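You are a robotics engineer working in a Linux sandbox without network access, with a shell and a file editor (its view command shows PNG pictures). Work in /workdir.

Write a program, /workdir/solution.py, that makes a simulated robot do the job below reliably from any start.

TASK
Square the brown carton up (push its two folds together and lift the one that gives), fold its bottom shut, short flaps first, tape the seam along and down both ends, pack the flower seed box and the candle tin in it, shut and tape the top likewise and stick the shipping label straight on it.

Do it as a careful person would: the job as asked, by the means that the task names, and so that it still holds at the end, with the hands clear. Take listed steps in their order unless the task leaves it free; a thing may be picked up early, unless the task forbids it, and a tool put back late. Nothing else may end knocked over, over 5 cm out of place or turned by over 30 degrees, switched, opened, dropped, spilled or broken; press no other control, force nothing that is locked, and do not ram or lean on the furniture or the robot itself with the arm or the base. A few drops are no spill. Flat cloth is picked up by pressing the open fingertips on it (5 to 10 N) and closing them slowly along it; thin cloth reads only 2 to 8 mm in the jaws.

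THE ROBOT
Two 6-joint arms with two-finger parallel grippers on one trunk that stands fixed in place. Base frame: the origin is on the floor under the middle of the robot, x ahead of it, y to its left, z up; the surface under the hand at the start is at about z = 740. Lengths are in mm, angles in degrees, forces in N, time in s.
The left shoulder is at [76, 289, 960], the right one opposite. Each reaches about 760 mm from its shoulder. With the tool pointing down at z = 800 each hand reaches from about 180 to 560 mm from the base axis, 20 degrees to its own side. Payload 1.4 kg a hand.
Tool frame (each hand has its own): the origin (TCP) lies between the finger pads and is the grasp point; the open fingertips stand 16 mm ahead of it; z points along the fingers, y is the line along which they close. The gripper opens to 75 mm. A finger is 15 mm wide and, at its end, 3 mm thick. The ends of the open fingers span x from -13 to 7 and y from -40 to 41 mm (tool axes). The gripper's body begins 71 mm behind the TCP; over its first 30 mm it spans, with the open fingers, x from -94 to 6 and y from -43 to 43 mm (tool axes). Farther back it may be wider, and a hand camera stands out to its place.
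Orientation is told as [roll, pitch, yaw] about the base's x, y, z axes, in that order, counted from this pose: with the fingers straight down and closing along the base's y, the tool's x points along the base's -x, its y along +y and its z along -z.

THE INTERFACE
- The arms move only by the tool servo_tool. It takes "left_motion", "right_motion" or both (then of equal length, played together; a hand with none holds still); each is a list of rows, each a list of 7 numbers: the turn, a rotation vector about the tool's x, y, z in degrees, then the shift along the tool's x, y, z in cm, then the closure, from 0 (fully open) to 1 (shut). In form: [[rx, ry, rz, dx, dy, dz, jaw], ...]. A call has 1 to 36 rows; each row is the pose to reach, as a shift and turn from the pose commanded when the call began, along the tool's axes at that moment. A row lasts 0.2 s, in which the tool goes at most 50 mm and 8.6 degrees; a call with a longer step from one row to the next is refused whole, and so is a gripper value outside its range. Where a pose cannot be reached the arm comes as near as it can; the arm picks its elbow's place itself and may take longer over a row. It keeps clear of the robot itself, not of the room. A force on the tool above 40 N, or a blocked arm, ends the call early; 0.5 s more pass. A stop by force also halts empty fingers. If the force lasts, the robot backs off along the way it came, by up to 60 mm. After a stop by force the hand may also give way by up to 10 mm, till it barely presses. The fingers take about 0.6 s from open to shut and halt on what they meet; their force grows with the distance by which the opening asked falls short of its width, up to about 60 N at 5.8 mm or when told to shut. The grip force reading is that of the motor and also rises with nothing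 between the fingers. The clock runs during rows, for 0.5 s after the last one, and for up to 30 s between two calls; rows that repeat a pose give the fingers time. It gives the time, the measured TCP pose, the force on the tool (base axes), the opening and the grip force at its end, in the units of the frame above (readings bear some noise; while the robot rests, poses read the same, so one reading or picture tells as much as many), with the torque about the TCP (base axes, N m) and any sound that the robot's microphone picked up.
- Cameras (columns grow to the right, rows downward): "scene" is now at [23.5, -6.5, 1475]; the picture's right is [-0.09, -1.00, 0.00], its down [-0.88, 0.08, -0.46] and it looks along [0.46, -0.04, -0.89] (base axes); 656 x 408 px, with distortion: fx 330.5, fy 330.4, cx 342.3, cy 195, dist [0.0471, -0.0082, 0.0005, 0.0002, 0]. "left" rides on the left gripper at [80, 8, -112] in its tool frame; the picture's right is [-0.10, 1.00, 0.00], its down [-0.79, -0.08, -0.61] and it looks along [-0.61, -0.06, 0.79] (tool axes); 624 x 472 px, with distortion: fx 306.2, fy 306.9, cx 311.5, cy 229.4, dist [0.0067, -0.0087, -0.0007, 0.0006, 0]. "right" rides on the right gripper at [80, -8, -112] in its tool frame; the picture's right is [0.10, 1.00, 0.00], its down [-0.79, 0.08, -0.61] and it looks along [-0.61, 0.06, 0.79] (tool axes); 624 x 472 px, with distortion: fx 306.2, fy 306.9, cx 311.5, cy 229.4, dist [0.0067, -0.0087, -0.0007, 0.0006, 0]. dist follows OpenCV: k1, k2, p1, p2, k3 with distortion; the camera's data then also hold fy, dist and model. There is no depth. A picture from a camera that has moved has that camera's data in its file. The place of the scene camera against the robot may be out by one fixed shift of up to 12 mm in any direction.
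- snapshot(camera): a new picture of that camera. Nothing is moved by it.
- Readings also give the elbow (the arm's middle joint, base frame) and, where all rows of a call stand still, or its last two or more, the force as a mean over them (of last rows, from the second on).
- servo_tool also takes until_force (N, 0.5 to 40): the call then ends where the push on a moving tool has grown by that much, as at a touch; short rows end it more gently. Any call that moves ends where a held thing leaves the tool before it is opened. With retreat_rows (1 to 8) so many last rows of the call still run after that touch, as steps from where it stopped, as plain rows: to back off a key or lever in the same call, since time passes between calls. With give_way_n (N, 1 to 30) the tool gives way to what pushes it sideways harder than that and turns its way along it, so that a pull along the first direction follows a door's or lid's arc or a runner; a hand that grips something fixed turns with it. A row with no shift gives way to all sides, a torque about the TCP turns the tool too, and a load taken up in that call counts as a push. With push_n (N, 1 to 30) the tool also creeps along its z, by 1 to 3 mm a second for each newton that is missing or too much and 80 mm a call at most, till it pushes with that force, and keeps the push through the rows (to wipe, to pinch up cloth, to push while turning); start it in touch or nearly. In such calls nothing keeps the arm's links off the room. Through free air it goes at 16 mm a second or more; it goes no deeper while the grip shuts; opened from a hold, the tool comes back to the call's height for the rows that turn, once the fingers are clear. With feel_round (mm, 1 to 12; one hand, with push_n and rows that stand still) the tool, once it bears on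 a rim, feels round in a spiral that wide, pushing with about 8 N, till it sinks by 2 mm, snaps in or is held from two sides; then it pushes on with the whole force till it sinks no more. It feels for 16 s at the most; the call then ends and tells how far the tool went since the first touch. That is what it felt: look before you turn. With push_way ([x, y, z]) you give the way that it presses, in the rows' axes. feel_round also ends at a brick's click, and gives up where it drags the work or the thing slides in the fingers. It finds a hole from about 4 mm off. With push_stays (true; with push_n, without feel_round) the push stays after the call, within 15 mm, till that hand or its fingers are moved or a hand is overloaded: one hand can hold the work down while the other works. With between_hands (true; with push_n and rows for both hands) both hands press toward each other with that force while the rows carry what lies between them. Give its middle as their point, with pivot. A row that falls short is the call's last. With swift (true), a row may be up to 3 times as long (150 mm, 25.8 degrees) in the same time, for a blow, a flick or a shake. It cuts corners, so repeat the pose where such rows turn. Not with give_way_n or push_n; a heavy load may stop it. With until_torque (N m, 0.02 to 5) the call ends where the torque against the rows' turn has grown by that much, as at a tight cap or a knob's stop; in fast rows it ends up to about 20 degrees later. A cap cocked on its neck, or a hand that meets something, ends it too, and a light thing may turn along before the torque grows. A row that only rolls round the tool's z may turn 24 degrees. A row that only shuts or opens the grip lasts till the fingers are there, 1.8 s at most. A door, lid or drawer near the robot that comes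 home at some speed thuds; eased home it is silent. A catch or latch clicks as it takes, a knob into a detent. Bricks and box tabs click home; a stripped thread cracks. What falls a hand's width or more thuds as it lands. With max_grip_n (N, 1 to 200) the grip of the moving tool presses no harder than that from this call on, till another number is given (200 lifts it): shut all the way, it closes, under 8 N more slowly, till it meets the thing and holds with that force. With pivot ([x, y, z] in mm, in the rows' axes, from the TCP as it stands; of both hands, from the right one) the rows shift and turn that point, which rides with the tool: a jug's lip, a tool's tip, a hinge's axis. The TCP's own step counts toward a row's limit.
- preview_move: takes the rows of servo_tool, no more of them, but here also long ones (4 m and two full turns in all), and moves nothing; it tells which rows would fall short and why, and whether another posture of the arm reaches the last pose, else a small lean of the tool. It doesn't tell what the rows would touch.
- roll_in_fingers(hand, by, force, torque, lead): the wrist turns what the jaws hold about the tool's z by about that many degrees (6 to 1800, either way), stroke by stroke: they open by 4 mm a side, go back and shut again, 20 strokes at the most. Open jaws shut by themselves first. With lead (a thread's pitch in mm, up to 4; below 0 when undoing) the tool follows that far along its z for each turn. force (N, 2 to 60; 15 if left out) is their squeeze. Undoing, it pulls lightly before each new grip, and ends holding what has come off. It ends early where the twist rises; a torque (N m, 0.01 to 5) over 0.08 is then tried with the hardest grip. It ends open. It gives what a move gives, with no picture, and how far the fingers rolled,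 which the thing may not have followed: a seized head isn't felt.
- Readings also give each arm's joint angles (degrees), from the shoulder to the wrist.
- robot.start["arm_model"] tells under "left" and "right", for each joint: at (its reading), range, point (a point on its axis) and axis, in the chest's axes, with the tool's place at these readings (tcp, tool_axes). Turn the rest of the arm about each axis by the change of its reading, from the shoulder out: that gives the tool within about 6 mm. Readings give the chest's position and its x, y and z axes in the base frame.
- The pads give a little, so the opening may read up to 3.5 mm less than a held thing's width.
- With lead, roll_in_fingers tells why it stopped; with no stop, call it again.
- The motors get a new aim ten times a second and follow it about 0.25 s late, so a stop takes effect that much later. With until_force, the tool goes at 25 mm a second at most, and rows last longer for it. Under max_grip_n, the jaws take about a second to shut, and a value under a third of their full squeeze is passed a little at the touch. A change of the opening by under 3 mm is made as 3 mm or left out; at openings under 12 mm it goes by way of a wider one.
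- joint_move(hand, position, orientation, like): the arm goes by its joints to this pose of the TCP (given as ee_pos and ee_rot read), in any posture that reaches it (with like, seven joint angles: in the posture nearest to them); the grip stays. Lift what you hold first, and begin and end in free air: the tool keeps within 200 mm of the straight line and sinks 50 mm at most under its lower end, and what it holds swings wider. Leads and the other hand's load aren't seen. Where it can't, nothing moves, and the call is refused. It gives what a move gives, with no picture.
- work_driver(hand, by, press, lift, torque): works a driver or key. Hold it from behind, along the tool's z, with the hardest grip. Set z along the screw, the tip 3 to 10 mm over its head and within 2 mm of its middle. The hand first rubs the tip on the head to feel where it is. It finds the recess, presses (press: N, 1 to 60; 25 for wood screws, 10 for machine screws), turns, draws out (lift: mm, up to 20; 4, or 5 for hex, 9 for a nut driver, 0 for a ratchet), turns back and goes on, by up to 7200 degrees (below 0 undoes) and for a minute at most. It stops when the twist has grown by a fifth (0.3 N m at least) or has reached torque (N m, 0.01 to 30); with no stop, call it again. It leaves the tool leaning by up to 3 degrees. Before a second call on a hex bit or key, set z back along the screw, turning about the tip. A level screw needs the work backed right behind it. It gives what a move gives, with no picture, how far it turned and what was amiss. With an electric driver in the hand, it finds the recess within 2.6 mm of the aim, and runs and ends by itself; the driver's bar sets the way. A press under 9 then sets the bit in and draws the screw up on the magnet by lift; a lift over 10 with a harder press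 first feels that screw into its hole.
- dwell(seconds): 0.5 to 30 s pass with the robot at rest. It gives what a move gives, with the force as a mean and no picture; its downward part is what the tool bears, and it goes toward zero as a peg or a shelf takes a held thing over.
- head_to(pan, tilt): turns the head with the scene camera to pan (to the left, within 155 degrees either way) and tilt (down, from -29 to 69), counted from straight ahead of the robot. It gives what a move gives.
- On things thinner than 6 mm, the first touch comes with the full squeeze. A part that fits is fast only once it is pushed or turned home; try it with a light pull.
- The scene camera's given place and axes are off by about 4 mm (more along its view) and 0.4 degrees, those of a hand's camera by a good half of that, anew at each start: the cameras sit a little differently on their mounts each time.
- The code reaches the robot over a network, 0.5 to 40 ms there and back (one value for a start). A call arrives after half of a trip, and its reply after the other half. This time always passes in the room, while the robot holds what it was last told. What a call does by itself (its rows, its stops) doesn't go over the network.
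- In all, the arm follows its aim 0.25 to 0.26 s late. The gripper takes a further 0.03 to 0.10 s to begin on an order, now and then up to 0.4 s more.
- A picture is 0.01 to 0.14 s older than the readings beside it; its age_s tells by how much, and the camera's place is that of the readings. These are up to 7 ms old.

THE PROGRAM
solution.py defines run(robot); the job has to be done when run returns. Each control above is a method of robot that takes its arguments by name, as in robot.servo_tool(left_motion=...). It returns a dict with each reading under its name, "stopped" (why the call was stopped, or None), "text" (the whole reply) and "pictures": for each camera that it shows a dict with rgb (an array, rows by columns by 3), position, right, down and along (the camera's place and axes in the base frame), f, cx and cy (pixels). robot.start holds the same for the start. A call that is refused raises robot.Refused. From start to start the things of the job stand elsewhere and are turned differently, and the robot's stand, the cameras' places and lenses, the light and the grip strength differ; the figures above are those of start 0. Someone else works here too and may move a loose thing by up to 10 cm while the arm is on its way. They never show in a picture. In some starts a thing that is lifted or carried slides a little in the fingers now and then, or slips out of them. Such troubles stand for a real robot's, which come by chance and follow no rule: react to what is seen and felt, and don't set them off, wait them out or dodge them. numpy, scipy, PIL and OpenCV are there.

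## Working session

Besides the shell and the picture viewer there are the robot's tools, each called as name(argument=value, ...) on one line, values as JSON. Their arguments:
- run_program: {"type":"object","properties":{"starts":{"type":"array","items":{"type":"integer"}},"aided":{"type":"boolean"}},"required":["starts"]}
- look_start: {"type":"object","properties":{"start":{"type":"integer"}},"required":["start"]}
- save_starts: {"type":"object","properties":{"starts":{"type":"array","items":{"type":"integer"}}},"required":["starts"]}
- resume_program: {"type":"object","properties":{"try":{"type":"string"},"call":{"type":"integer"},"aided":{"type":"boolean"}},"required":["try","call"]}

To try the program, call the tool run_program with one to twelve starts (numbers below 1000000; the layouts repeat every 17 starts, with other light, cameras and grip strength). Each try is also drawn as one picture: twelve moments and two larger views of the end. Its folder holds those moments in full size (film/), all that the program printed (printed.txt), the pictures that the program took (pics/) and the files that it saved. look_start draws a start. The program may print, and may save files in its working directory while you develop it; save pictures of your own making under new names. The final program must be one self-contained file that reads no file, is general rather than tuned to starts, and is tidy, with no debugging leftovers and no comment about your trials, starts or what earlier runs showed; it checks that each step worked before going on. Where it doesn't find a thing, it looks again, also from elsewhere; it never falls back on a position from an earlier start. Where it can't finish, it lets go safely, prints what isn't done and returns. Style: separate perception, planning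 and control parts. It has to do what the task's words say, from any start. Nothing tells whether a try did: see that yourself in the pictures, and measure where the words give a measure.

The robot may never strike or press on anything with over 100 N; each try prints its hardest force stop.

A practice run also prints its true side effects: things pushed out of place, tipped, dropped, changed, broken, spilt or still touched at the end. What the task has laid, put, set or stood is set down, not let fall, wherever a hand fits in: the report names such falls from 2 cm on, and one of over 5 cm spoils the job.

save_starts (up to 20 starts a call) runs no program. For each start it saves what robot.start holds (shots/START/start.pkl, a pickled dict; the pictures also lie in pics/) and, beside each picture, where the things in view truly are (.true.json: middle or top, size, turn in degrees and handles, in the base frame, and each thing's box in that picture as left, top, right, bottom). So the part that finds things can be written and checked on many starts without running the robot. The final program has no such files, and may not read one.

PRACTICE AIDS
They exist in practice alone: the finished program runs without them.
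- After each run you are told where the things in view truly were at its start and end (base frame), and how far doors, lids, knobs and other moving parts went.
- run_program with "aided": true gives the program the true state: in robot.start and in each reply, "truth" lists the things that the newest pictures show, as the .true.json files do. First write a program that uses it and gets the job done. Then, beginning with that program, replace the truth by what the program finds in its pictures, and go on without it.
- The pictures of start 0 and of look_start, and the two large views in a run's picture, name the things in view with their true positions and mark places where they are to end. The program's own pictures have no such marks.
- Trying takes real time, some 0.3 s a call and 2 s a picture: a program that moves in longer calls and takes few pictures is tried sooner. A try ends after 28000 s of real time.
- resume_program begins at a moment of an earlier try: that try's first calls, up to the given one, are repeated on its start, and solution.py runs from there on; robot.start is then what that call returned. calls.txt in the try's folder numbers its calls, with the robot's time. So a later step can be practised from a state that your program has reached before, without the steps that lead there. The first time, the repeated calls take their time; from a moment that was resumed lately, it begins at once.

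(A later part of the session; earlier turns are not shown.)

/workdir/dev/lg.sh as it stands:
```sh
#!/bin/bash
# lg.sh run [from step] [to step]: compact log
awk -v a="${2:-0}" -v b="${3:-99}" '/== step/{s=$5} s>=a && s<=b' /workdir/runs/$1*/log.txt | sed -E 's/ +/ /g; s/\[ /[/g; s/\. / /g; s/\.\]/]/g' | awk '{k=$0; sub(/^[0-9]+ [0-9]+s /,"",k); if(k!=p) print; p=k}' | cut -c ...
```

run_program(starts=[100,102,103,104,106,110,111,113,114])

```text
start 100: the program ran to its end; ended at 1247 s after 1291 calls; force stops 0; side effects: none; picture: runs/105_start100/film.png
truly, at the start (base frame, mm): brown carton middle [369.0, -47.0, 742.0], turned -66.0 degrees; flower seed box middle [374.0, 279.0, 760.0], turned -20.0 degrees; brown carton inside top [329.0, -65.0, 818.0], turned -66.0 degrees; candle tin middle [447.0, 159.0, 761.0], turned -176.0 degrees; shipping label middle [537.0, 191.0, 815.0], turned -100.0 degrees; brown carton left bottom flap middle [277.0, -50.0, 748.0], turned to 0.0 degrees (shut 90.0, open 0.0); brown carton front bottom flap middle [288.0, -84.0, 742.0], turned to 0.0 degrees (shut 90.0, open 0.0); brown carton left wall middle [355.0, -15.0, 748.0], turned to 2.0 degrees (shut 90.0, open 0.0); brown carton back bottom flap middle [350.0, -220.0, 751.0], turned to 0.0 degrees (shut 90.0, open 0.0); brown carton left top flap middle [432.0, 20.0, 748.0], turned to 0.0 degrees (shut 90.0, open 0.0); brown carton front top flap middle [450.0, -10.0, 742.0], turned to 0.0 degrees (shut 90.0, open 0.0); brown carton back wall middle [431.0, -183.0, 751.0], turned to 178.0 degrees (shut 90.0, open 0.0); brown carton back top flap middle [512.0, -147.0, 751.0], turned to 0.0 degrees (shut 90.0, open 0.0); spare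 tape roll middle [385.0, 405.0, 764.0], turned -90.0 degrees; label feeder middle [563.0, 186.0, 777.0], turned -100.0 degrees; spare printer roll middle [605.0, 375.0, 780.0], turned -90.0 degrees
truly, at the end (base frame, mm): brown carton middle [448.0, -181.0, 792.0], turned -167.0 degrees; shipping label middle [421.0, -81.0, 845.0], turned -76.0 degrees; spare tape roll middle [385.0, 405.0, 764.0], turned -90.0 degrees; green tape gun middle [462.0, -532.0, 769.0], turned -10.0 degrees; spare tape roll middle [465.0, -705.0, 764.0], turned -90.0 degrees; label feeder middle [563.0, 186.0, 777.0], turned -100.0 degrees; brown carton back wall middle [407.0, -33.0, 792.0], turned to 92.4 degrees (shut 90.0, open 0.0); brown carton right wall middle [319.0, -133.0, 792.0], turned to 87.6 degrees (shut 90.0, open 0.0); brown carton back top flap middle [416.0, -70.0, 843.0], turned to 90.3 degrees (shut 90.0, open 0.0); brown carton right top flap middle [355.0, -122.0, 839.0], turned to 90.0 degrees (shut 90.0, open 0.0)
truly, parts that move: brown carton left bottom flap turns from 90 (shut) to 0 (open) degrees: 0 at the start, 0 to 140.5 on the way, 89.7 at the end; brown carton front bottom flap turns from 90 (shut) to 0 (open) degrees: 0 at the start, -2.1 to 90.3 on the way, 90 at the end; brown carton left wall turns from 90 (shut) to 0 (open) degrees: 2 at the start, 2 to 135 on the way, 87.6 at the end; brown carton back bottom flap turns from 90 (shut) to 0 (open) degrees: 0 at the start, -15.4 to 90.3 on the way, 90 at the end; brown carton left top flap turns from 90 (shut) to 0 (open) degrees: 0 at the start, 0 to 148.7 on the way, 90.2 at the end; brown carton front top flap turns from 90 (shut) to 0 (open) degrees: 0 at the start, -1 to 90.3 on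 the way, 90.2 at the end; brown carton back wall turns from 90 (shut) to 0 (open) degrees: 178 at the start, 45 to 178 on the way, 92.4 at the end; brown carton back top flap turns from 90 (shut) to 0 (open) degrees: 0 at the start, -1 to 90.3 on the way, 90.3 at the end
[0:0] [1:6] [2:52] [3:52] [4:52] [5:93] [6:119] [7:166] [8:219] [9:241] [10:443] trouble: stopped in row 16 (right hand): the held thing left the tool
trouble: stopped in row 7 (right hand): the held thing left the tool
[11:689] [12:759] [13:808] [14:856] [15:1010] [16:1180] end [1291, 1246.8]

start 102: the program ran to its end; ended at 343 s after 241 calls; force stops 0; side effects: none; picture: runs/105_start102/film.png
truly, at the start (base frame, mm): brown carton middle [381.0, -168.0, 742.0], turned -89.0 degrees; flower seed box middle [248.0, -14.0, 760.0], turned 103.0 degrees; brown carton inside top [337.0, -169.0, 818.0], turned -89.0 degrees; candle tin middle [320.0, 88.0, 761.0], turned -126.0 degrees; shipping label middle [522.0, 143.0, 815.0], turned -114.0 degrees; brown carton front bottom flap middle [292.0, -170.0, 742.0], turned to 0.0 degrees (shut 90.0, open 0.0); brown carton back bottom flap middle [295.0, -320.0, 751.0], turned to 0.0 degrees (shut 90.0, open 0.0); brown carton left bottom flap middle [296.0, -135.0, 748.0], turned to 0.0 degrees (shut 90.0, open 0.0); brown carton back wall middle [384.0, -318.0, 751.0], turned to 178.0 degrees (shut 90.0, open 0.0); brown carton left wall middle [381.0, -133.0, 748.0], turned to 2.0 degrees (shut 90.0, open 0.0); brown carton front top flap middle [470.0, -167.0, 742.0], turned to 0.0 degrees (shut 90.0, open 0.0); brown carton left top flap middle [466.0, -132.0, 748.0], turned to 0.0 degrees (shut 90.0, open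 0.0); brown carton back top flap middle [473.0, -317.0, 751.0], turned to 0.0 degrees (shut 90.0, open 0.0); label feeder middle [546.0, 132.0, 777.0], turned -114.0 degrees; green tape gun middle [359.0, -524.0, 769.0], turned 16.0 degrees; spare tape roll middle [335.0, 405.0, 764.0], turned -90.0 degrees
truly, at the end (base frame, mm): brown carton middle [381.0, -168.0, 742.0], turned -89.0 degrees; flower seed box middle [248.0, -14.0, 760.0], turned 103.0 degrees; brown carton inside top [337.0, -169.0, 818.0], turned -89.0 degrees; candle tin middle [320.0, 88.0, 761.0], turned -126.0 degrees; shipping label middle [522.0, 143.0, 815.0], turned -114.0 degrees; green tape gun middle [359.0, -524.0, 769.0], turned 16.0 degrees; spare tape roll middle [335.0, 405.0, 764.0], turned -90.0 degrees; brown carton right bottom flap middle [300.0, -355.0, 744.0], turned to -0.0 degrees (shut 90.0, open 0.0); brown carton back bottom flap middle [295.0, -320.0, 751.0], turned to 0.0 degrees (shut 90.0, open 0.0); spare tape roll middle [415.0, -705.0, 764.0], turned -90.0 degrees; brown carton back wall middle [384.0, -318.0, 751.0], turned to 178.0 degrees (shut 90.0, open 0.0); brown carton back top flap middle [473.0, -317.0, 751.0], turned to 0.0 degrees (shut 90.0, open 0.0); spare printer roll middle [555.0, 375.0, 780.0], turned -90.0 degrees; brown carton front bottom flap middle [292.0, -170.0, 742.0], turned to 0.0 degrees (shut 90.0, open 0.0); label feeder middle [546.0, 132.0, 777.0], turned -114.0 degrees
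truly, parts that move: brown carton front bottom flap turns from 90 (shut) to 0 (open) degrees: 0 at the start, 0 to 0 on the way, 0 at the end; brown carton back bottom flap turns from 90 (shut) to 0 (open) degrees: 0 at the start, 0 to 0 on the way, 0 at the end; brown carton left bottom flap turns from 90 (shut) to 0 (open) degrees: 0 at the start, 0 to 0 on the way, 0 at the end; brown carton back wall turns from 90 (shut) to 0 (open) degrees: 178 at the start, 178 to 178 on the way, 178 at the end; brown carton left wall turns from 90 (shut) to 0 (open) degrees: 2 at the start, 2 to 2 on the way, 2 at the end; brown carton front top flap turns from 90 (shut) to 0 (open) degrees: 0 at the start, 0 to 0 on the way, 0 at the end; brown carton left top flap turns from 90 (shut) to 0 (open) degrees: 0 at the start, 0 to 0 on the way, 0 at the end; brown carton back top flap turns from 90 (shut) to 0 (open) degrees: 0 at the start, 0 to 0 on the way, 0 at the end
[0:0] [1:6] trouble: the pictures of the carton do not agree
trouble: the pictures of the carton do not agree
trouble: the pictures of the carton do not agree
trouble: the pictures of the carton do not agree
trouble: the pictures of the carton do not agree
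not done: calibrate

start 103: the program ran to its end; ended at 1292 s after 1343 calls; force stops 1, the hardest at 42 N; side effects: none; picture: runs/105_start103/film.png
truly, at the start (base frame, mm): brown carton middle [474.0, -265.0, 742.0], turned -75.0 degrees; flower seed box middle [502.0, -58.0, 760.0], turned -146.0 degrees; brown carton inside top [431.0, -277.0, 818.0], turned -75.0 degrees; candle tin middle [560.0, 66.0, 761.0], turned 85.0 degrees; shipping label middle [673.0, 47.0, 815.0], turned -116.0 degrees; brown carton front bottom flap middle [389.0, -289.0, 742.0], turned to 0.0 degrees (shut 90.0, open 0.0); brown carton left bottom flap middle [383.0, -254.0, 748.0], turned to 0.0 degrees (shut 90.0, open 0.0); brown carton back bottom flap middle [428.0, -433.0, 751.0], turned to 0.0 degrees (shut 90.0, open 0.0); brown carton left wall middle [465.0, -231.0, 748.0], turned to 2.0 degrees (shut 90.0, open 0.0); brown carton back wall middle [514.0, -410.0, 751.0], turned to 178.0 degrees (shut 90.0, open 0.0); brown carton left top flap middle [547.0, -209.0, 748.0], turned to 0.0 degrees (shut 90.0, open 0.0); brown carton front top flap middle [560.0, -242.0, 742.0], turned to 0.0 degrees (shut 90.0, open 0.0); brown carton back top flap middle [600.0, -386.0, 751.0], turned to 0.0 degrees (shut 90.0, open 0.0); spare tape roll middle [485.0, 255.0, 764.0], turned -90.0 degrees; green tape gun middle [519.0, -593.0, 769.0], turned 9.0 degrees
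truly, at the end (base frame, mm): brown carton middle [453.0, -181.0, 792.0], turned -167.0 degrees; shipping label middle [422.0, -77.0, 845.0], turned -77.0 degrees; spare tape roll middle [485.0, 255.0, 764.0], turned -90.0 degrees; green tape gun middle [521.0, -595.0, 769.0], turned 10.0 degrees; brown carton back wall middle [411.0, -33.0, 792.0], turned to 92.6 degrees (shut 90.0, open 0.0); brown carton right wall middle [323.0, -133.0, 792.0], turned to 87.4 degrees (shut 90.0, open 0.0); brown carton back top flap middle [420.0, -70.0, 843.0], turned to 90.3 degrees (shut 90.0, open 0.0)
truly, parts that move: brown carton front bottom flap turns from 90 (shut) to 0 (open) degrees: 0 at the start, -0.8 to 90.3 on the way, 90 at the end; brown carton left bottom flap turns from 90 (shut) to 0 (open) degrees: 0 at the start, 0 to 145.5 on the way, 89.7 at the end; brown carton back bottom flap turns from 90 (shut) to 0 (open) degrees: 0 at the start, -14.6 to 90.3 on the way, 90 at the end; brown carton left wall turns from 90 (shut) to 0 (open) degrees: 2 at the start, 2 to 135 on the way, 87.4 at the end; brown carton back wall turns from 90 (shut) to 0 (open) degrees: 178 at the start, 45 to 178 on the way, 92.6 at the end; brown carton left top flap turns from 90 (shut) to 0 (open) degrees: 0 at the start, 0 to 149.5 on the way, 90.7 at the end; brown carton front top flap turns from 90 (shut) to 0 (open) degrees: 0 at the start, -0.6 to 90.3 on the way, 90.3 at the end; brown carton back top flap turns from 90 (shut) to 0 (open) degrees: 0 at the start, -1.2 to 90.3 on the way, 90.3 at the end
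[0:0] [1:6] [2:51] [3:51] [4:89] [5:128] [6:154] [7:199] [8:252] [9:274] [10:444] trouble: stopped in row 1 (right hand): the force on the tool passed its limit at 42 N (the readings are from after the stop)
[11:650] [12:714] [13:762] [14:811] [15:1073] [16:1238] end [1343, 1291.6]

start 104: the program ran to its end; ended at 1323 s after 1331 calls; force stops 1, the hardest at 40 N; side effects: none; picture: runs/105_start104/film.png
truly, at the start (base frame, mm): brown carton middle [465.0, -229.0, 742.0], turned -93.0 degrees; flower seed box middle [363.0, 52.0, 760.0], turned -86.0 degrees; brown carton inside top [421.0, -227.0, 818.0], turned -93.0 degrees; candle tin middle [465.0, 140.0, 761.0], turned -118.0 degrees; shipping label middle [617.0, 58.0, 815.0], turned -114.0 degrees; brown carton left bottom flap middle [382.0, -190.0, 748.0], turned to 0.0 degrees (shut 90.0, open 0.0); brown carton front bottom flap middle [377.0, -225.0, 742.0], turned to 0.0 degrees (shut 90.0, open 0.0); brown carton left wall middle [467.0, -194.0, 748.0], turned to 2.0 degrees (shut 90.0, open 0.0); brown carton back bottom flap middle [370.0, -375.0, 751.0], turned to 0.0 degrees (shut 90.0, open 0.0); brown carton back wall middle [459.0, -379.0, 751.0], turned to 178.0 degrees (shut 90.0, open 0.0); brown carton left top flap middle [552.0, -198.0, 748.0], turned to 0.0 degrees (shut 90.0, open 0.0); brown carton front top flap middle [554.0, -233.0, 742.0], turned to 0.0 degrees (shut 90.0, open 0.0); brown carton back top flap middle [548.0, -383.0, 751.0], turned to 0.0 degrees (shut 90.0, open 0.0); spare tape roll middle [435.0, 255.0, 764.0], turned -90.0 degrees
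truly, at the end (base frame, mm): brown carton middle [458.0, -189.0, 792.0], turned -167.0 degrees; shipping label middle [435.0, -85.0, 845.0], turned -77.0 degrees; spare tape roll middle [435.0, 255.0, 764.0], turned -90.0 degrees; green tape gun middle [531.0, -628.0, 769.0], turned 15.0 degrees; brown carton back wall middle [424.0, -39.0, 792.0], turned to 90.0 degrees (shut 90.0, open 0.0); brown carton right wall middle [332.0, -139.0, 792.0], turned to 90.0 degrees (shut 90.0, open 0.0); brown carton right top flap middle [369.0, -131.0, 839.0], turned to 90.0 degrees (shut 90.0, open 0.0)
truly, parts that move: brown carton left bottom flap turns from 90 (shut) to 0 (open) degrees: 0 at the start, 0 to 142.4 on the way, 89.7 at the end; brown carton front bottom flap turns from 90 (shut) to 0 (open) degrees: 0 at the start, -0.7 to 90.3 on the way, 90 at the end; brown carton left wall turns from 90 (shut) to 0 (open) degrees: 2 at the start, 2 to 135 on the way, 90 at the end; brown carton back bottom flap turns from 90 (shut) to 0 (open) degrees: 0 at the start, -14.8 to 90.3 on the way, 90 at the end; brown carton back wall turns from 90 (shut) to 0 (open) degrees: 178 at the start, 45 to 178 on the way, 90 at the end; brown carton left top flap turns from 90 (shut) to 0 (open) degrees: 0 at the start, 0 to 148.4 on the way, 90 at the end; brown carton front top flap turns from 90 (shut) to 0 (open) degrees: 0 at the start, -0.5 to 90.3 on the way, 90.2 at the end; brown carton back top flap turns from 90 (shut) to 0 (open) degrees: 0 at the start, -0.6 to 90.3 on the way, 90.3 at the end
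[0:0] [1:6] [2:52] [3:52] [4:93] [5:93] [6:119] [7:164] [8:215] [9:241] [10:403] trouble: the tape gun has been moved
[11:749] [12:815] [13:855] [14:897] [15:1029] trouble: stopped in row 1 (right hand): the force on the tool passed its limit at 40 N (the readings are from after the stop)
[16:1224] end [1331, 1323.3]

start 106: the program ran to its end; ended at 1185 s after 1174 calls; force stops 0; side effects: none; picture: runs/105_start106/film.png
truly, at the start (base frame, mm): brown carton middle [399.0, -160.0, 742.0], turned -95.0 degrees; flower seed box middle [315.0, 69.0, 760.0], turned 167.0 degrees; brown carton inside top [355.0, -156.0, 818.0], turned -95.0 degrees; candle tin middle [388.0, 216.0, 761.0], turned 12.0 degrees; shipping label middle [567.0, 91.0, 815.0], turned -122.0 degrees; brown carton front bottom flap middle [311.0, -152.0, 742.0], turned to 0.0 degrees (shut 90.0, open 0.0); brown carton back bottom flap middle [297.0, -301.0, 751.0], turned to 0.0 degrees (shut 90.0, open 0.0); brown carton left bottom flap middle [318.0, -117.0, 748.0], turned to 0.0 degrees (shut 90.0, open 0.0); brown carton back wall middle [385.0, -310.0, 751.0], turned to 178.0 degrees (shut 90.0, open 0.0); brown carton left wall middle [402.0, -125.0, 748.0], turned to 2.0 degrees (shut 90.0, open 0.0); brown carton front top flap middle [488.0, -169.0, 742.0], turned to 0.0 degrees (shut 90.0, open 0.0); brown carton back top flap middle [473.0, -318.0, 751.0], turned to 0.0 degrees (shut 90.0, open 0.0); brown carton left top flap middle [487.0, -133.0, 748.0], turned to 0.0 degrees (shut 90.0, open 0.0); spare tape roll middle [385.0, 355.0, 764.0], turned -90.0 degrees; label feeder middle [589.0, 77.0, 777.0], turned -122.0 degrees; green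 tape gun middle [468.0, -521.0, 769.0], turned 5.0 degrees
truly, at the end (base frame, mm): brown carton middle [452.0, -182.0, 792.0], turned -167.0 degrees; shipping label middle [426.0, -81.0, 845.0], turned -77.0 degrees; spare tape roll middle [385.0, 355.0, 764.0], turned -90.0 degrees; green tape gun middle [468.0, -524.0, 769.0], turned 4.0 degrees; spare tape roll middle [465.0, -755.0, 764.0], turned -90.0 degrees; brown carton back wall middle [412.0, -33.0, 792.0], turned to 92.6 degrees (shut 90.0, open 0.0); brown carton right wall middle [323.0, -132.0, 792.0], turned to 87.4 degrees (shut 90.0, open 0.0); brown carton right top flap middle [360.0, -122.0, 839.0], turned to 90.0 degrees (shut 90.0, open 0.0)
truly, parts that move: brown carton front bottom flap turns from 90 (shut) to 0 (open) degrees: 0 at the start, -0.3 to 90.3 on the way, 90 at the end; brown carton back bottom flap turns from 90 (shut) to 0 (open) degrees: 0 at the start, -13.6 to 90.3 on the way, 90.2 at the end; brown carton left bottom flap turns from 90 (shut) to 0 (open) degrees: 0 at the start, 0 to 143 on the way, 89.7 at the end; brown carton back wall turns from 90 (shut) to 0 (open) degrees: 178 at the start, 45 to 178 on the way, 92.6 at the end; brown carton left wall turns from 90 (shut) to 0 (open) degrees: 2 at the start, 2 to 135 on the way, 87.4 at the end; brown carton front top flap turns from 90 (shut) to 0 (open) degrees: 0 at the start, -2.2 to 90.3 on the way, 90.2 at the end; brown carton back top flap turns from 90 (shut) to 0 (open) degrees: 0 at the start, -2.4 to 90.3 on the way, 90.3 at the end; brown carton left top flap turns from 90 (shut) to 0 (open) degrees: 0 at the start, 0 to 147 on the way, 90 at the end
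[0:0] [1:6] [2:51] [3:51] [4:88] [5:88] [6:114] [7:161] [8:210] [9:232] [10:394] [11:558] [12:628] trouble: stopped in row 7 (left hand): the held thing left the tool
[13:701] [14:745] [15:899] [16:1067] end [1174, 1185.2]

start 110: the program ran to its end; ended at 1197 s after 1189 calls; force stops 0; side effects: none; picture: runs/105_start110/film.png
truly, at the start (base frame, mm): brown carton middle [419.0, -165.0, 742.0], turned -86.0 degrees; flower seed box middle [402.0, 94.0, 760.0], turned 97.0 degrees; brown carton inside top [374.0, -168.0, 818.0], turned -86.0 degrees; candle tin middle [396.0, 254.0, 761.0], turned -19.0 degrees; shipping label middle [572.0, 125.0, 815.0], turned -81.0 degrees; brown carton left bottom flap middle [332.0, -136.0, 748.0], turned to 0.0 degrees (shut 90.0, open 0.0); brown carton front bottom flap middle [330.0, -171.0, 742.0], turned to 0.0 degrees (shut 90.0, open 0.0); brown carton left wall middle [417.0, -130.0, 748.0], turned to 2.0 degrees (shut 90.0, open 0.0); brown carton left top flap middle [501.0, -125.0, 748.0], turned to 0.0 degrees (shut 90.0, open 0.0); brown carton front top flap middle [507.0, -159.0, 742.0], turned to 0.0 degrees (shut 90.0, open 0.0); brown carton back bottom flap middle [340.0, -321.0, 751.0], turned to 0.0 degrees (shut 90.0, open 0.0); brown carton back wall middle [429.0, -315.0, 751.0], turned to 178.0 degrees (shut 90.0, open 0.0); label feeder middle [598.0, 129.0, 777.0], turned -81.0 degrees; spare tape roll middle [435.0, 355.0, 764.0], turned -90.0 degrees; brown carton back top flap middle [517.0, -309.0, 751.0], turned to 0.0 degrees (shut 90.0, open 0.0)
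truly, at the end (base frame, mm): brown carton middle [450.0, -182.0, 792.0], turned -167.0 degrees; shipping label middle [422.0, -82.0, 845.0], turned -77.0 degrees; spare tape roll middle [435.0, 355.0, 764.0], turned -90.0 degrees; green tape gun middle [503.0, -599.0, 769.0], turned 3.0 degrees; brown carton back wall middle [407.0, -34.0, 792.0], turned to 92.6 degrees (shut 90.0, open 0.0); brown carton right wall middle [320.0, -134.0, 792.0], turned to 87.4 degrees (shut 90.0, open 0.0); brown carton right top flap middle [357.0, -124.0, 839.0], turned to 90.0 degrees (shut 90.0, open 0.0)
truly, parts that move: brown carton left bottom flap turns from 90 (shut) to 0 (open) degrees: 0 at the start, 0 to 143.2 on the way, 89.7 at the end; brown carton front bottom flap turns from 90 (shut) to 0 (open) degrees: 0 at the start, -0.9 to 90.3 on the way, 90 at the end; brown carton left wall turns from 90 (shut) to 0 (open) degrees: 2 at the start, 2 to 135 on the way, 87.4 at the end; brown carton left top flap turns from 90 (shut) to 0 (open) degrees: 0 at the start, 0 to 150.9 on the way, 91.7 at the end; brown carton front top flap turns from 90 (shut) to 0 (open) degrees: 0 at the start, -3.3 to 90.4 on the way, 90.3 at the end; brown carton back bottom flap turns from 90 (shut) to 0 (open) degrees: 0 at the start, -13.3 to 90.3 on the way, 90 at the end; brown carton back wall turns from 90 (shut) to 0 (open) degrees: 178 at the start, 45 to 178 on the way, 92.6 at the end; brown carton back top flap turns from 90 (shut) to 0 (open) degrees: 0 at the start, -1 to 90.3 on the way, 90.3 at the end
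[0:0] [1:6] [2:52] [3:52] [4:94] [5:94] [6:120] [7:168] [8:221] [9:247] [10:421] [11:587] [12:651] [13:699] [14:749] [15:907] [16:1080] end [1189, 1197.1]

start 111: the program ran to its end; ended at 1420 s after 1464 calls; force stops 0; side effects: none; picture: runs/105_start111/film.png
truly, at the start (base frame, mm): brown carton middle [482.0, -253.0, 742.0], turned -89.0 degrees; flower seed box middle [461.0, -54.0, 760.0], turned 169.0 degrees; brown carton inside top [438.0, -253.0, 818.0], turned -89.0 degrees; candle tin middle [391.0, 61.0, 761.0], turned -118.0 degrees; shipping label middle [595.0, 63.0, 815.0], turned -113.0 degrees; brown carton front bottom flap middle [394.0, -254.0, 742.0], turned to 0.0 degrees (shut 90.0, open 0.0); brown carton left bottom flap middle [397.0, -219.0, 748.0], turned to 0.0 degrees (shut 90.0, open 0.0); brown carton back bottom flap middle [396.0, -404.0, 751.0], turned to 0.0 degrees (shut 90.0, open 0.0); brown carton left wall middle [482.0, -217.0, 748.0], turned to 2.0 degrees (shut 90.0, open 0.0); brown carton back wall middle [484.0, -402.0, 751.0], turned to 178.0 degrees (shut 90.0, open 0.0); brown carton left top flap middle [567.0, -216.0, 748.0], turned to 0.0 degrees (shut 90.0, open 0.0); brown carton front top flap middle [571.0, -251.0, 742.0], turned to 0.0 degrees (shut 90.0, open 0.0); brown carton back top flap middle [573.0, -401.0, 751.0], turned to 0.0 degrees (shut 90.0, open 0.0); spare tape roll middle [485.0, 255.0, 764.0], turned -90.0 degrees; label feeder middle [619.0, 53.0, 777.0], turned -113.0 degrees; green tape gun middle [550.0, -579.0, 769.0], turned 6.0 degrees
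truly, at the end (base frame, mm): shipping label middle [428.0, -84.0, 845.0], turned -78.0 degrees; spare tape roll middle [485.0, 255.0, 764.0], turned -90.0 degrees; green tape gun middle [548.0, -583.0, 769.0], turned 6.0 degrees; brown carton right wall middle [326.0, -139.0, 792.0], turned to 90.2 degrees (shut 90.0, open 0.0); brown carton back wall middle [418.0, -38.0, 792.0], turned to 89.8 degrees (shut 90.0, open 0.0); brown carton right top flap middle [363.0, -130.0, 839.0], turned to 90.0 degrees (shut 90.0, open 0.0)
truly, parts that move: brown carton front bottom flap turns from 90 (shut) to 0 (open) degrees: 0 at the start, -0.8 to 90.3 on the way, 90 at the end; brown carton left bottom flap turns from 90 (shut) to 0 (open) degrees: 0 at the start, 0 to 145.3 on the way, 89.7 at the end; brown carton back bottom flap turns from 90 (shut) to 0 (open) degrees: 0 at the start, -14.6 to 90.3 on the way, 90 at the end; brown carton left wall turns from 90 (shut) to 0 (open) degrees: 2 at the start, 2 to 135 on the way, 90.2 at the end; brown carton back wall turns from 90 (shut) to 0 (open) degrees: 178 at the start, 45 to 178 on the way, 89.8 at the end; brown carton left top flap turns from 90 (shut) to 0 (open) degrees: 0 at the start, 0 to 148.4 on the way, 90 at the end; brown carton front top flap turns from 90 (shut) to 0 (open) degrees: 0 at the start, -2.7 to 90.3 on the way, 90.2 at the end; brown carton back top flap turns from 90 (shut) to 0 (open) degrees: 0 at the start, -7.3 to 90.3 on the way, 90.3 at the end
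[0:0] [1:6] [2:51] [3:51] [4:92] [5:129] [6:155] [7:200] [8:249] [9:275] [10:445] [11:611] [12:681] trouble: the flower seed box has been moved
[13:783] [14:825] [15:991] trouble: the tape does not come off the roll
trouble: stopped in row 6 (right hand): the held thing left the tool
[16:1359] end [1464, 1420.1]

start 113: the program ran to its end; ended at 1279 s after 1296 calls; force stops 0; side effects: none; picture: runs/105_start113/film.png
truly, at the start (base frame, mm): brown carton middle [413.0, -253.0, 742.0], turned -72.0 degrees; flower seed box middle [419.0, -30.0, 760.0], turned -161.0 degrees; brown carton inside top [371.0, -267.0, 818.0], turned -72.0 degrees; candle tin middle [368.0, 119.0, 761.0], turned -63.0 degrees; shipping label middle [528.0, 145.0, 815.0], turned -112.0 degrees; spare tape roll middle [435.0, 305.0, 764.0], turned -90.0 degrees; brown carton left bottom flap middle [321.0, -247.0, 748.0], turned to 0.0 degrees (shut 90.0, open 0.0); brown carton front bottom flap middle [329.0, -281.0, 742.0], turned to 0.0 degrees (shut 90.0, open 0.0); brown carton left wall middle [402.0, -220.0, 748.0], turned to 2.0 degrees (shut 90.0, open 0.0); brown carton back bottom flap middle [376.0, -424.0, 751.0], turned to 0.0 degrees (shut 90.0, open 0.0); brown carton left top flap middle [482.0, -193.0, 748.0], turned to 0.0 degrees (shut 90.0, open 0.0); brown carton front top flap middle [497.0, -225.0, 742.0], turned to 0.0 degrees (shut 90.0, open 0.0); brown carton back wall middle [460.0, -395.0, 751.0], turned to 178.0 degrees (shut 90.0, open 0.0); brown carton back top flap middle [545.0, -367.0, 751.0], turned to 0.0 degrees (shut 90.0, open 0.0); label feeder middle [552.0, 136.0, 777.0], turned -112.0 degrees; spare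 printer roll middle [655.0, 275.0, 780.0], turned -90.0 degrees
truly, at the end (base frame, mm): brown carton middle [452.0, -196.0, 792.0], turned -171.0 degrees; shipping label middle [434.0, -93.0, 845.0], turned -82.0 degrees; spare tape roll middle [435.0, 305.0, 764.0], turned -90.0 degrees; label feeder middle [552.0, 136.0, 777.0], turned -112.0 degrees; brown carton right top flap middle [365.0, -131.0, 839.0], turned to 90.0 degrees (shut 90.0, open 0.0); brown carton right wall middle [327.0, -138.0, 792.0], turned to 88.4 degrees (shut 90.0, open 0.0)
truly, parts that move: brown carton left bottom flap turns from 90 (shut) to 0 (open) degrees: 0 at the start, 0 to 143 on the way, 89.7 at the end; brown carton front bottom flap turns from 90 (shut) to 0 (open) degrees: 0 at the start, -2.3 to 90.3 on the way, 90 at the end; brown carton left wall turns from 90 (shut) to 0 (open) degrees: 2 at the start, 2 to 135 on the way, 88.4 at the end; brown carton back bottom flap turns from 90 (shut) to 0 (open) degrees: 0 at the start, -12.9 to 90.3 on the way, 90 at the end; brown carton left top flap turns from 90 (shut) to 0 (open) degrees: 0 at the start, 0 to 148.7 on the way, 90.3 at the end; brown carton front top flap turns from 90 (shut) to 0 (open) degrees: 0 at the start, -1.8 to 90.3 on the way, 90.2 at the end; brown carton back wall turns from 90 (shut) to 0 (open) degrees: 178 at the start, 45 to 178 on the way, 91.6 at the end; brown carton back top flap turns from 90 (shut) to 0 (open) degrees: 0 at the start, -1.6 to 90.3 on the way, 90.3 at the end
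[0:0] [1:6] [2:54] [3:54] [4:94] [5:133] [6:159] [7:205] [8:258] [9:278] [10:528] [11:706] [12:776] [13:818] [14:866] [15:1018] [16:1183] end [1296, 1279.0]

start 114: the program ran to its end; ended at 1199 s after 1192 calls; force stops 0; side effects: none; picture: runs/105_start114/film.png
truly, at the start (base frame, mm): brown carton middle [445.0, -132.0, 742.0], turned -78.0 degrees; flower seed box middle [276.0, 130.0, 760.0], turned 114.0 degrees; brown carton inside top [402.0, -142.0, 818.0], turned -78.0 degrees; candle tin middle [300.0, 231.0, 761.0], turned -129.0 degrees; shipping label middle [593.0, 71.0, 815.0], turned -86.0 degrees; brown carton left bottom flap middle [355.0, -116.0, 748.0], turned to 0.0 degrees (shut 90.0, open 0.0); brown carton front bottom flap middle [359.0, -151.0, 742.0], turned to 0.0 degrees (shut 90.0, open 0.0); brown carton left wall middle [438.0, -98.0, 748.0], turned to 2.0 degrees (shut 90.0, open 0.0); spare tape roll middle [385.0, 355.0, 764.0], turned -90.0 degrees; brown carton back bottom flap middle [391.0, -298.0, 751.0], turned to 0.0 degrees (shut 90.0, open 0.0); brown carton left top flap middle [521.0, -80.0, 748.0], turned to 0.0 degrees (shut 90.0, open 0.0); brown carton front top flap middle [532.0, -113.0, 742.0], turned to 0.0 degrees (shut 90.0, open 0.0); brown carton back wall middle [477.0, -279.0, 751.0], turned to 178.0 degrees (shut 90.0, open 0.0); label feeder middle [619.0, 72.0, 777.0], turned -86.0 degrees; spare printer roll middle [605.0, 325.0, 780.0], turned -90.0 degrees; brown carton back top flap middle [564.0, -260.0, 751.0], turned to 0.0 degrees (shut 90.0, open 0.0)
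truly, at the end (base frame, mm): brown carton middle [451.0, -187.0, 792.0], turned -166.0 degrees; shipping label middle [427.0, -82.0, 845.0], turned -77.0 degrees; spare tape roll middle [385.0, 355.0, 764.0], turned -90.0 degrees; green tape gun middle [481.0, -534.0, 769.0], turned 14.0 degrees; spare tape roll middle [465.0, -755.0, 764.0], turned -90.0 degrees; brown carton back wall middle [409.0, -39.0, 792.0], turned to 92.6 degrees (shut 90.0, open 0.0); brown carton right wall middle [321.0, -139.0, 792.0], turned to 87.4 degrees (shut 90.0, open 0.0); spare printer roll middle [605.0, 325.0, 780.0], turned -90.0 degrees; brown carton right top flap middle [358.0, -129.0, 839.0], turned to 90.0 degrees (shut 90.0, open 0.0)
truly, parts that move: brown carton left bottom flap turns from 90 (shut) to 0 (open) degrees: 0 at the start, 0 to 144.4 on the way, 89.7 at the end; brown carton front bottom flap turns from 90 (shut) to 0 (open) degrees: 0 at the start, -1 to 90.3 on the way, 90 at the end; brown carton left wall turns from 90 (shut) to 0 (open) degrees: 2 at the start, 2 to 135 on the way, 87.4 at the end; brown carton back bottom flap turns from 90 (shut) to 0 (open) degrees: 0 at the start, -9.5 to 90.3 on the way, 90 at the end; brown carton left top flap turns from 90 (shut) to 0 (open) degrees: 0 at the start, 0 to 149.2 on the way, 90.5 at the end; brown carton front top flap turns from 90 (shut) to 0 (open) degrees: 0 at the start, -1.4 to 90.3 on the way, 90.2 at the end; brown carton back wall turns from 90 (shut) to 0 (open) degrees: 178 at the start, 45 to 178 on the way, 92.6 at the end; brown carton back top flap turns from 90 (shut) to 0 (open) degrees: 0 at the start, -1.9 to 90.3 on the way, 90.3 at the end
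[0:0] [1:6] [2:52] [3:52] [4:89] [5:89] [6:135] [7:182] [8:233] [9:253] [10:433] [11:606] [12:672] [13:720] trouble: the candle tin has been moved
[14:779] [15:923] [16:1087] end [1192, 1199.1]
```

```bash
cd /workdir; dev/lg.sh 105_start102 0 1 | grep -v held_up | head -20; for r in 105_start103 105_start104; do echo == $r; grep -B7 -A3 "STOP.*force" runs/$r/log.txt | cut -c1-330; done; grep -c FORCE runs/10[35]_*/log.txt
```

```text
0 0s == step 0 look over the table
6 6s find carton [377.7 -172.3 -89.4] [] q0.98
6 6s == step 1 calibrate
6 6s find carton [377.7 -172.3 -89.4] [] q0.98
52 71s find carton [377.7 -172.3 -89.4] [] q0.97
52 71s extended [375.7 -169 -89.5] slllll L [-0.4 0.1 0.2 -0.4 -2.1 -1.5] [-2.1 -0.1 -2.9] -1.0 R [0 -0 0 0 -0 -0] [-2 -0 -2] -3.5 0.98
52 71s !! trouble: the pictures of the carton do not agree
53 71s find carton [377.7 -172.3 -89.4] [] q0.98
100 140s find carton [377.7 -172.2 -89.4] [] q0.98
100 140s extended [375.9 -168.9 -89.5] slllll L [-0.4 0.2 0.2 -0.5 -2.1 -1.5] [-2 -0.1 -3 ] -1.0 R [-0 -0 0 -0 0 -0] [-2 -0 -2] -3.5 0.979
100 140s !! trouble: the pictures of the carton do not agree
101 140s find carton [377.7 -172.3 -89.4] [] q0.98
148 209s find carton [377.7 -172.2 -89.4] [] q0.98
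148 209s extended [375.9 -169.1 -89.5] slllll L [-0.4 0.1 0.2 -0.4 -2.1 -1.5] [-2.1 -0 -3.1] -0.8 R [-0 -0 -0 0 -0 -0] [-2 0 -2] -3.5 0.979
148 209s !! trouble: the pictures of the carton do not agree
149 209s find carton [377.7 -172.3 -89.4] [] q0.98
195 277s find carton [377.7 -172.3 -89.4] [] q0.97
195 277s extended [375.6 -169.1 -89.5] slllll L [-0.4 0.3 0.3 -0.7 -2.1 -1.5] [-2.1 -0.1 -2.9] -0.8 R [0 0 -0 -0 -0 -0] [-2 -0 -2] -3.5 0.981
195 277s !! trouble: the pictures of the carton do not agree
196 277s find carton [377.6 -172.3 -89.4] [] q0.98
== 105_start103
444 524s find carton [ 427.8 -122.1    0.4] [89. 82. 48. 54.] q0.93
444 524s == step 10 tape the bottom
444 524s find carton [ 427.8 -122.2    0.2] [88. 82. 48. 55.] q0.93
444 524s find tape gun [ 516.8 -596.8   10.1] [] q0.73
446 529s held_up -3,2,-9
454 532s   refit q0.77 d5
454 532s approach right tape gun [ 522.1 -595.3   10.1]
468 539s STOP stopped in row 1 (right hand): the force on the tool passed its limit at 42 N (the readings are from after the stop); the commanded pose is now the me ('right', '481,-617,758', '2,-34,6', 'F', '0,0,0', 'q', '-42,57,0,74,27,64,-44')
469 540s RESYNC right
469 540s !! trouble: stopped in row 1 (right hand): the force on the tool passed its limit at 42 N (the readings are from after the stop)
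475 546s held_up -2,0,1
== 105_start104
1029 1073s find carton [ 438.7 -114.6   13.4] [91. 85. 49. 55.] q0.91
1029 1073s == step 15 tape the top
1029 1073s find carton [ 438.9 -114.7   13.2] [91. 83. 49. 54.] q0.91
1029 1073s find tape gun [ 527.9 -629.6   15.3] [] q0.73
1031 1078s held_up -3,1,-6
1038 1082s   refit q0.78 d10
1038 1082s approach right tape gun [ 537.5 -626.8   15.2]
1050 1088s STOP stopped in row 1 (right hand): the force on the tool passed its limit at 40 N (the readings are from after the stop); the commanded pose is now the me ('right', '486,-675,772', '-8,-37,22', 'F', '1,1,0', 'q', '-46,62,0,62,32,60,-59')
1051 1089s RESYNC right
1051 1089s !! trouble: stopped in row 1 (right hand): the force on the tool passed its limit at 40 N (the readings are from after the stop)
1057 1095s held_up 1,-2,0
runs/103_start82/log.txt:4
runs/103_start84/log.txt:0
runs/103_start88/log.txt:0
runs/103_start90/log.txt:0
runs/103_start91/log.txt:0
runs/103_start92/log.txt:0
runs/103_start95/log.txt:1
runs/103_start98/log.txt:0
runs/105_start100/log.txt:0
runs/105_start102/log.txt:0
runs/105_start103/log.txt:4
runs/105_start104/log.txt:0
runs/105_start106/log.txt:0
runs/105_start110/log.txt:0
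runs/105_start111/log.txt:0
runs/105_start113/log.txt:0
runs/105_start114/log.txt:0
```

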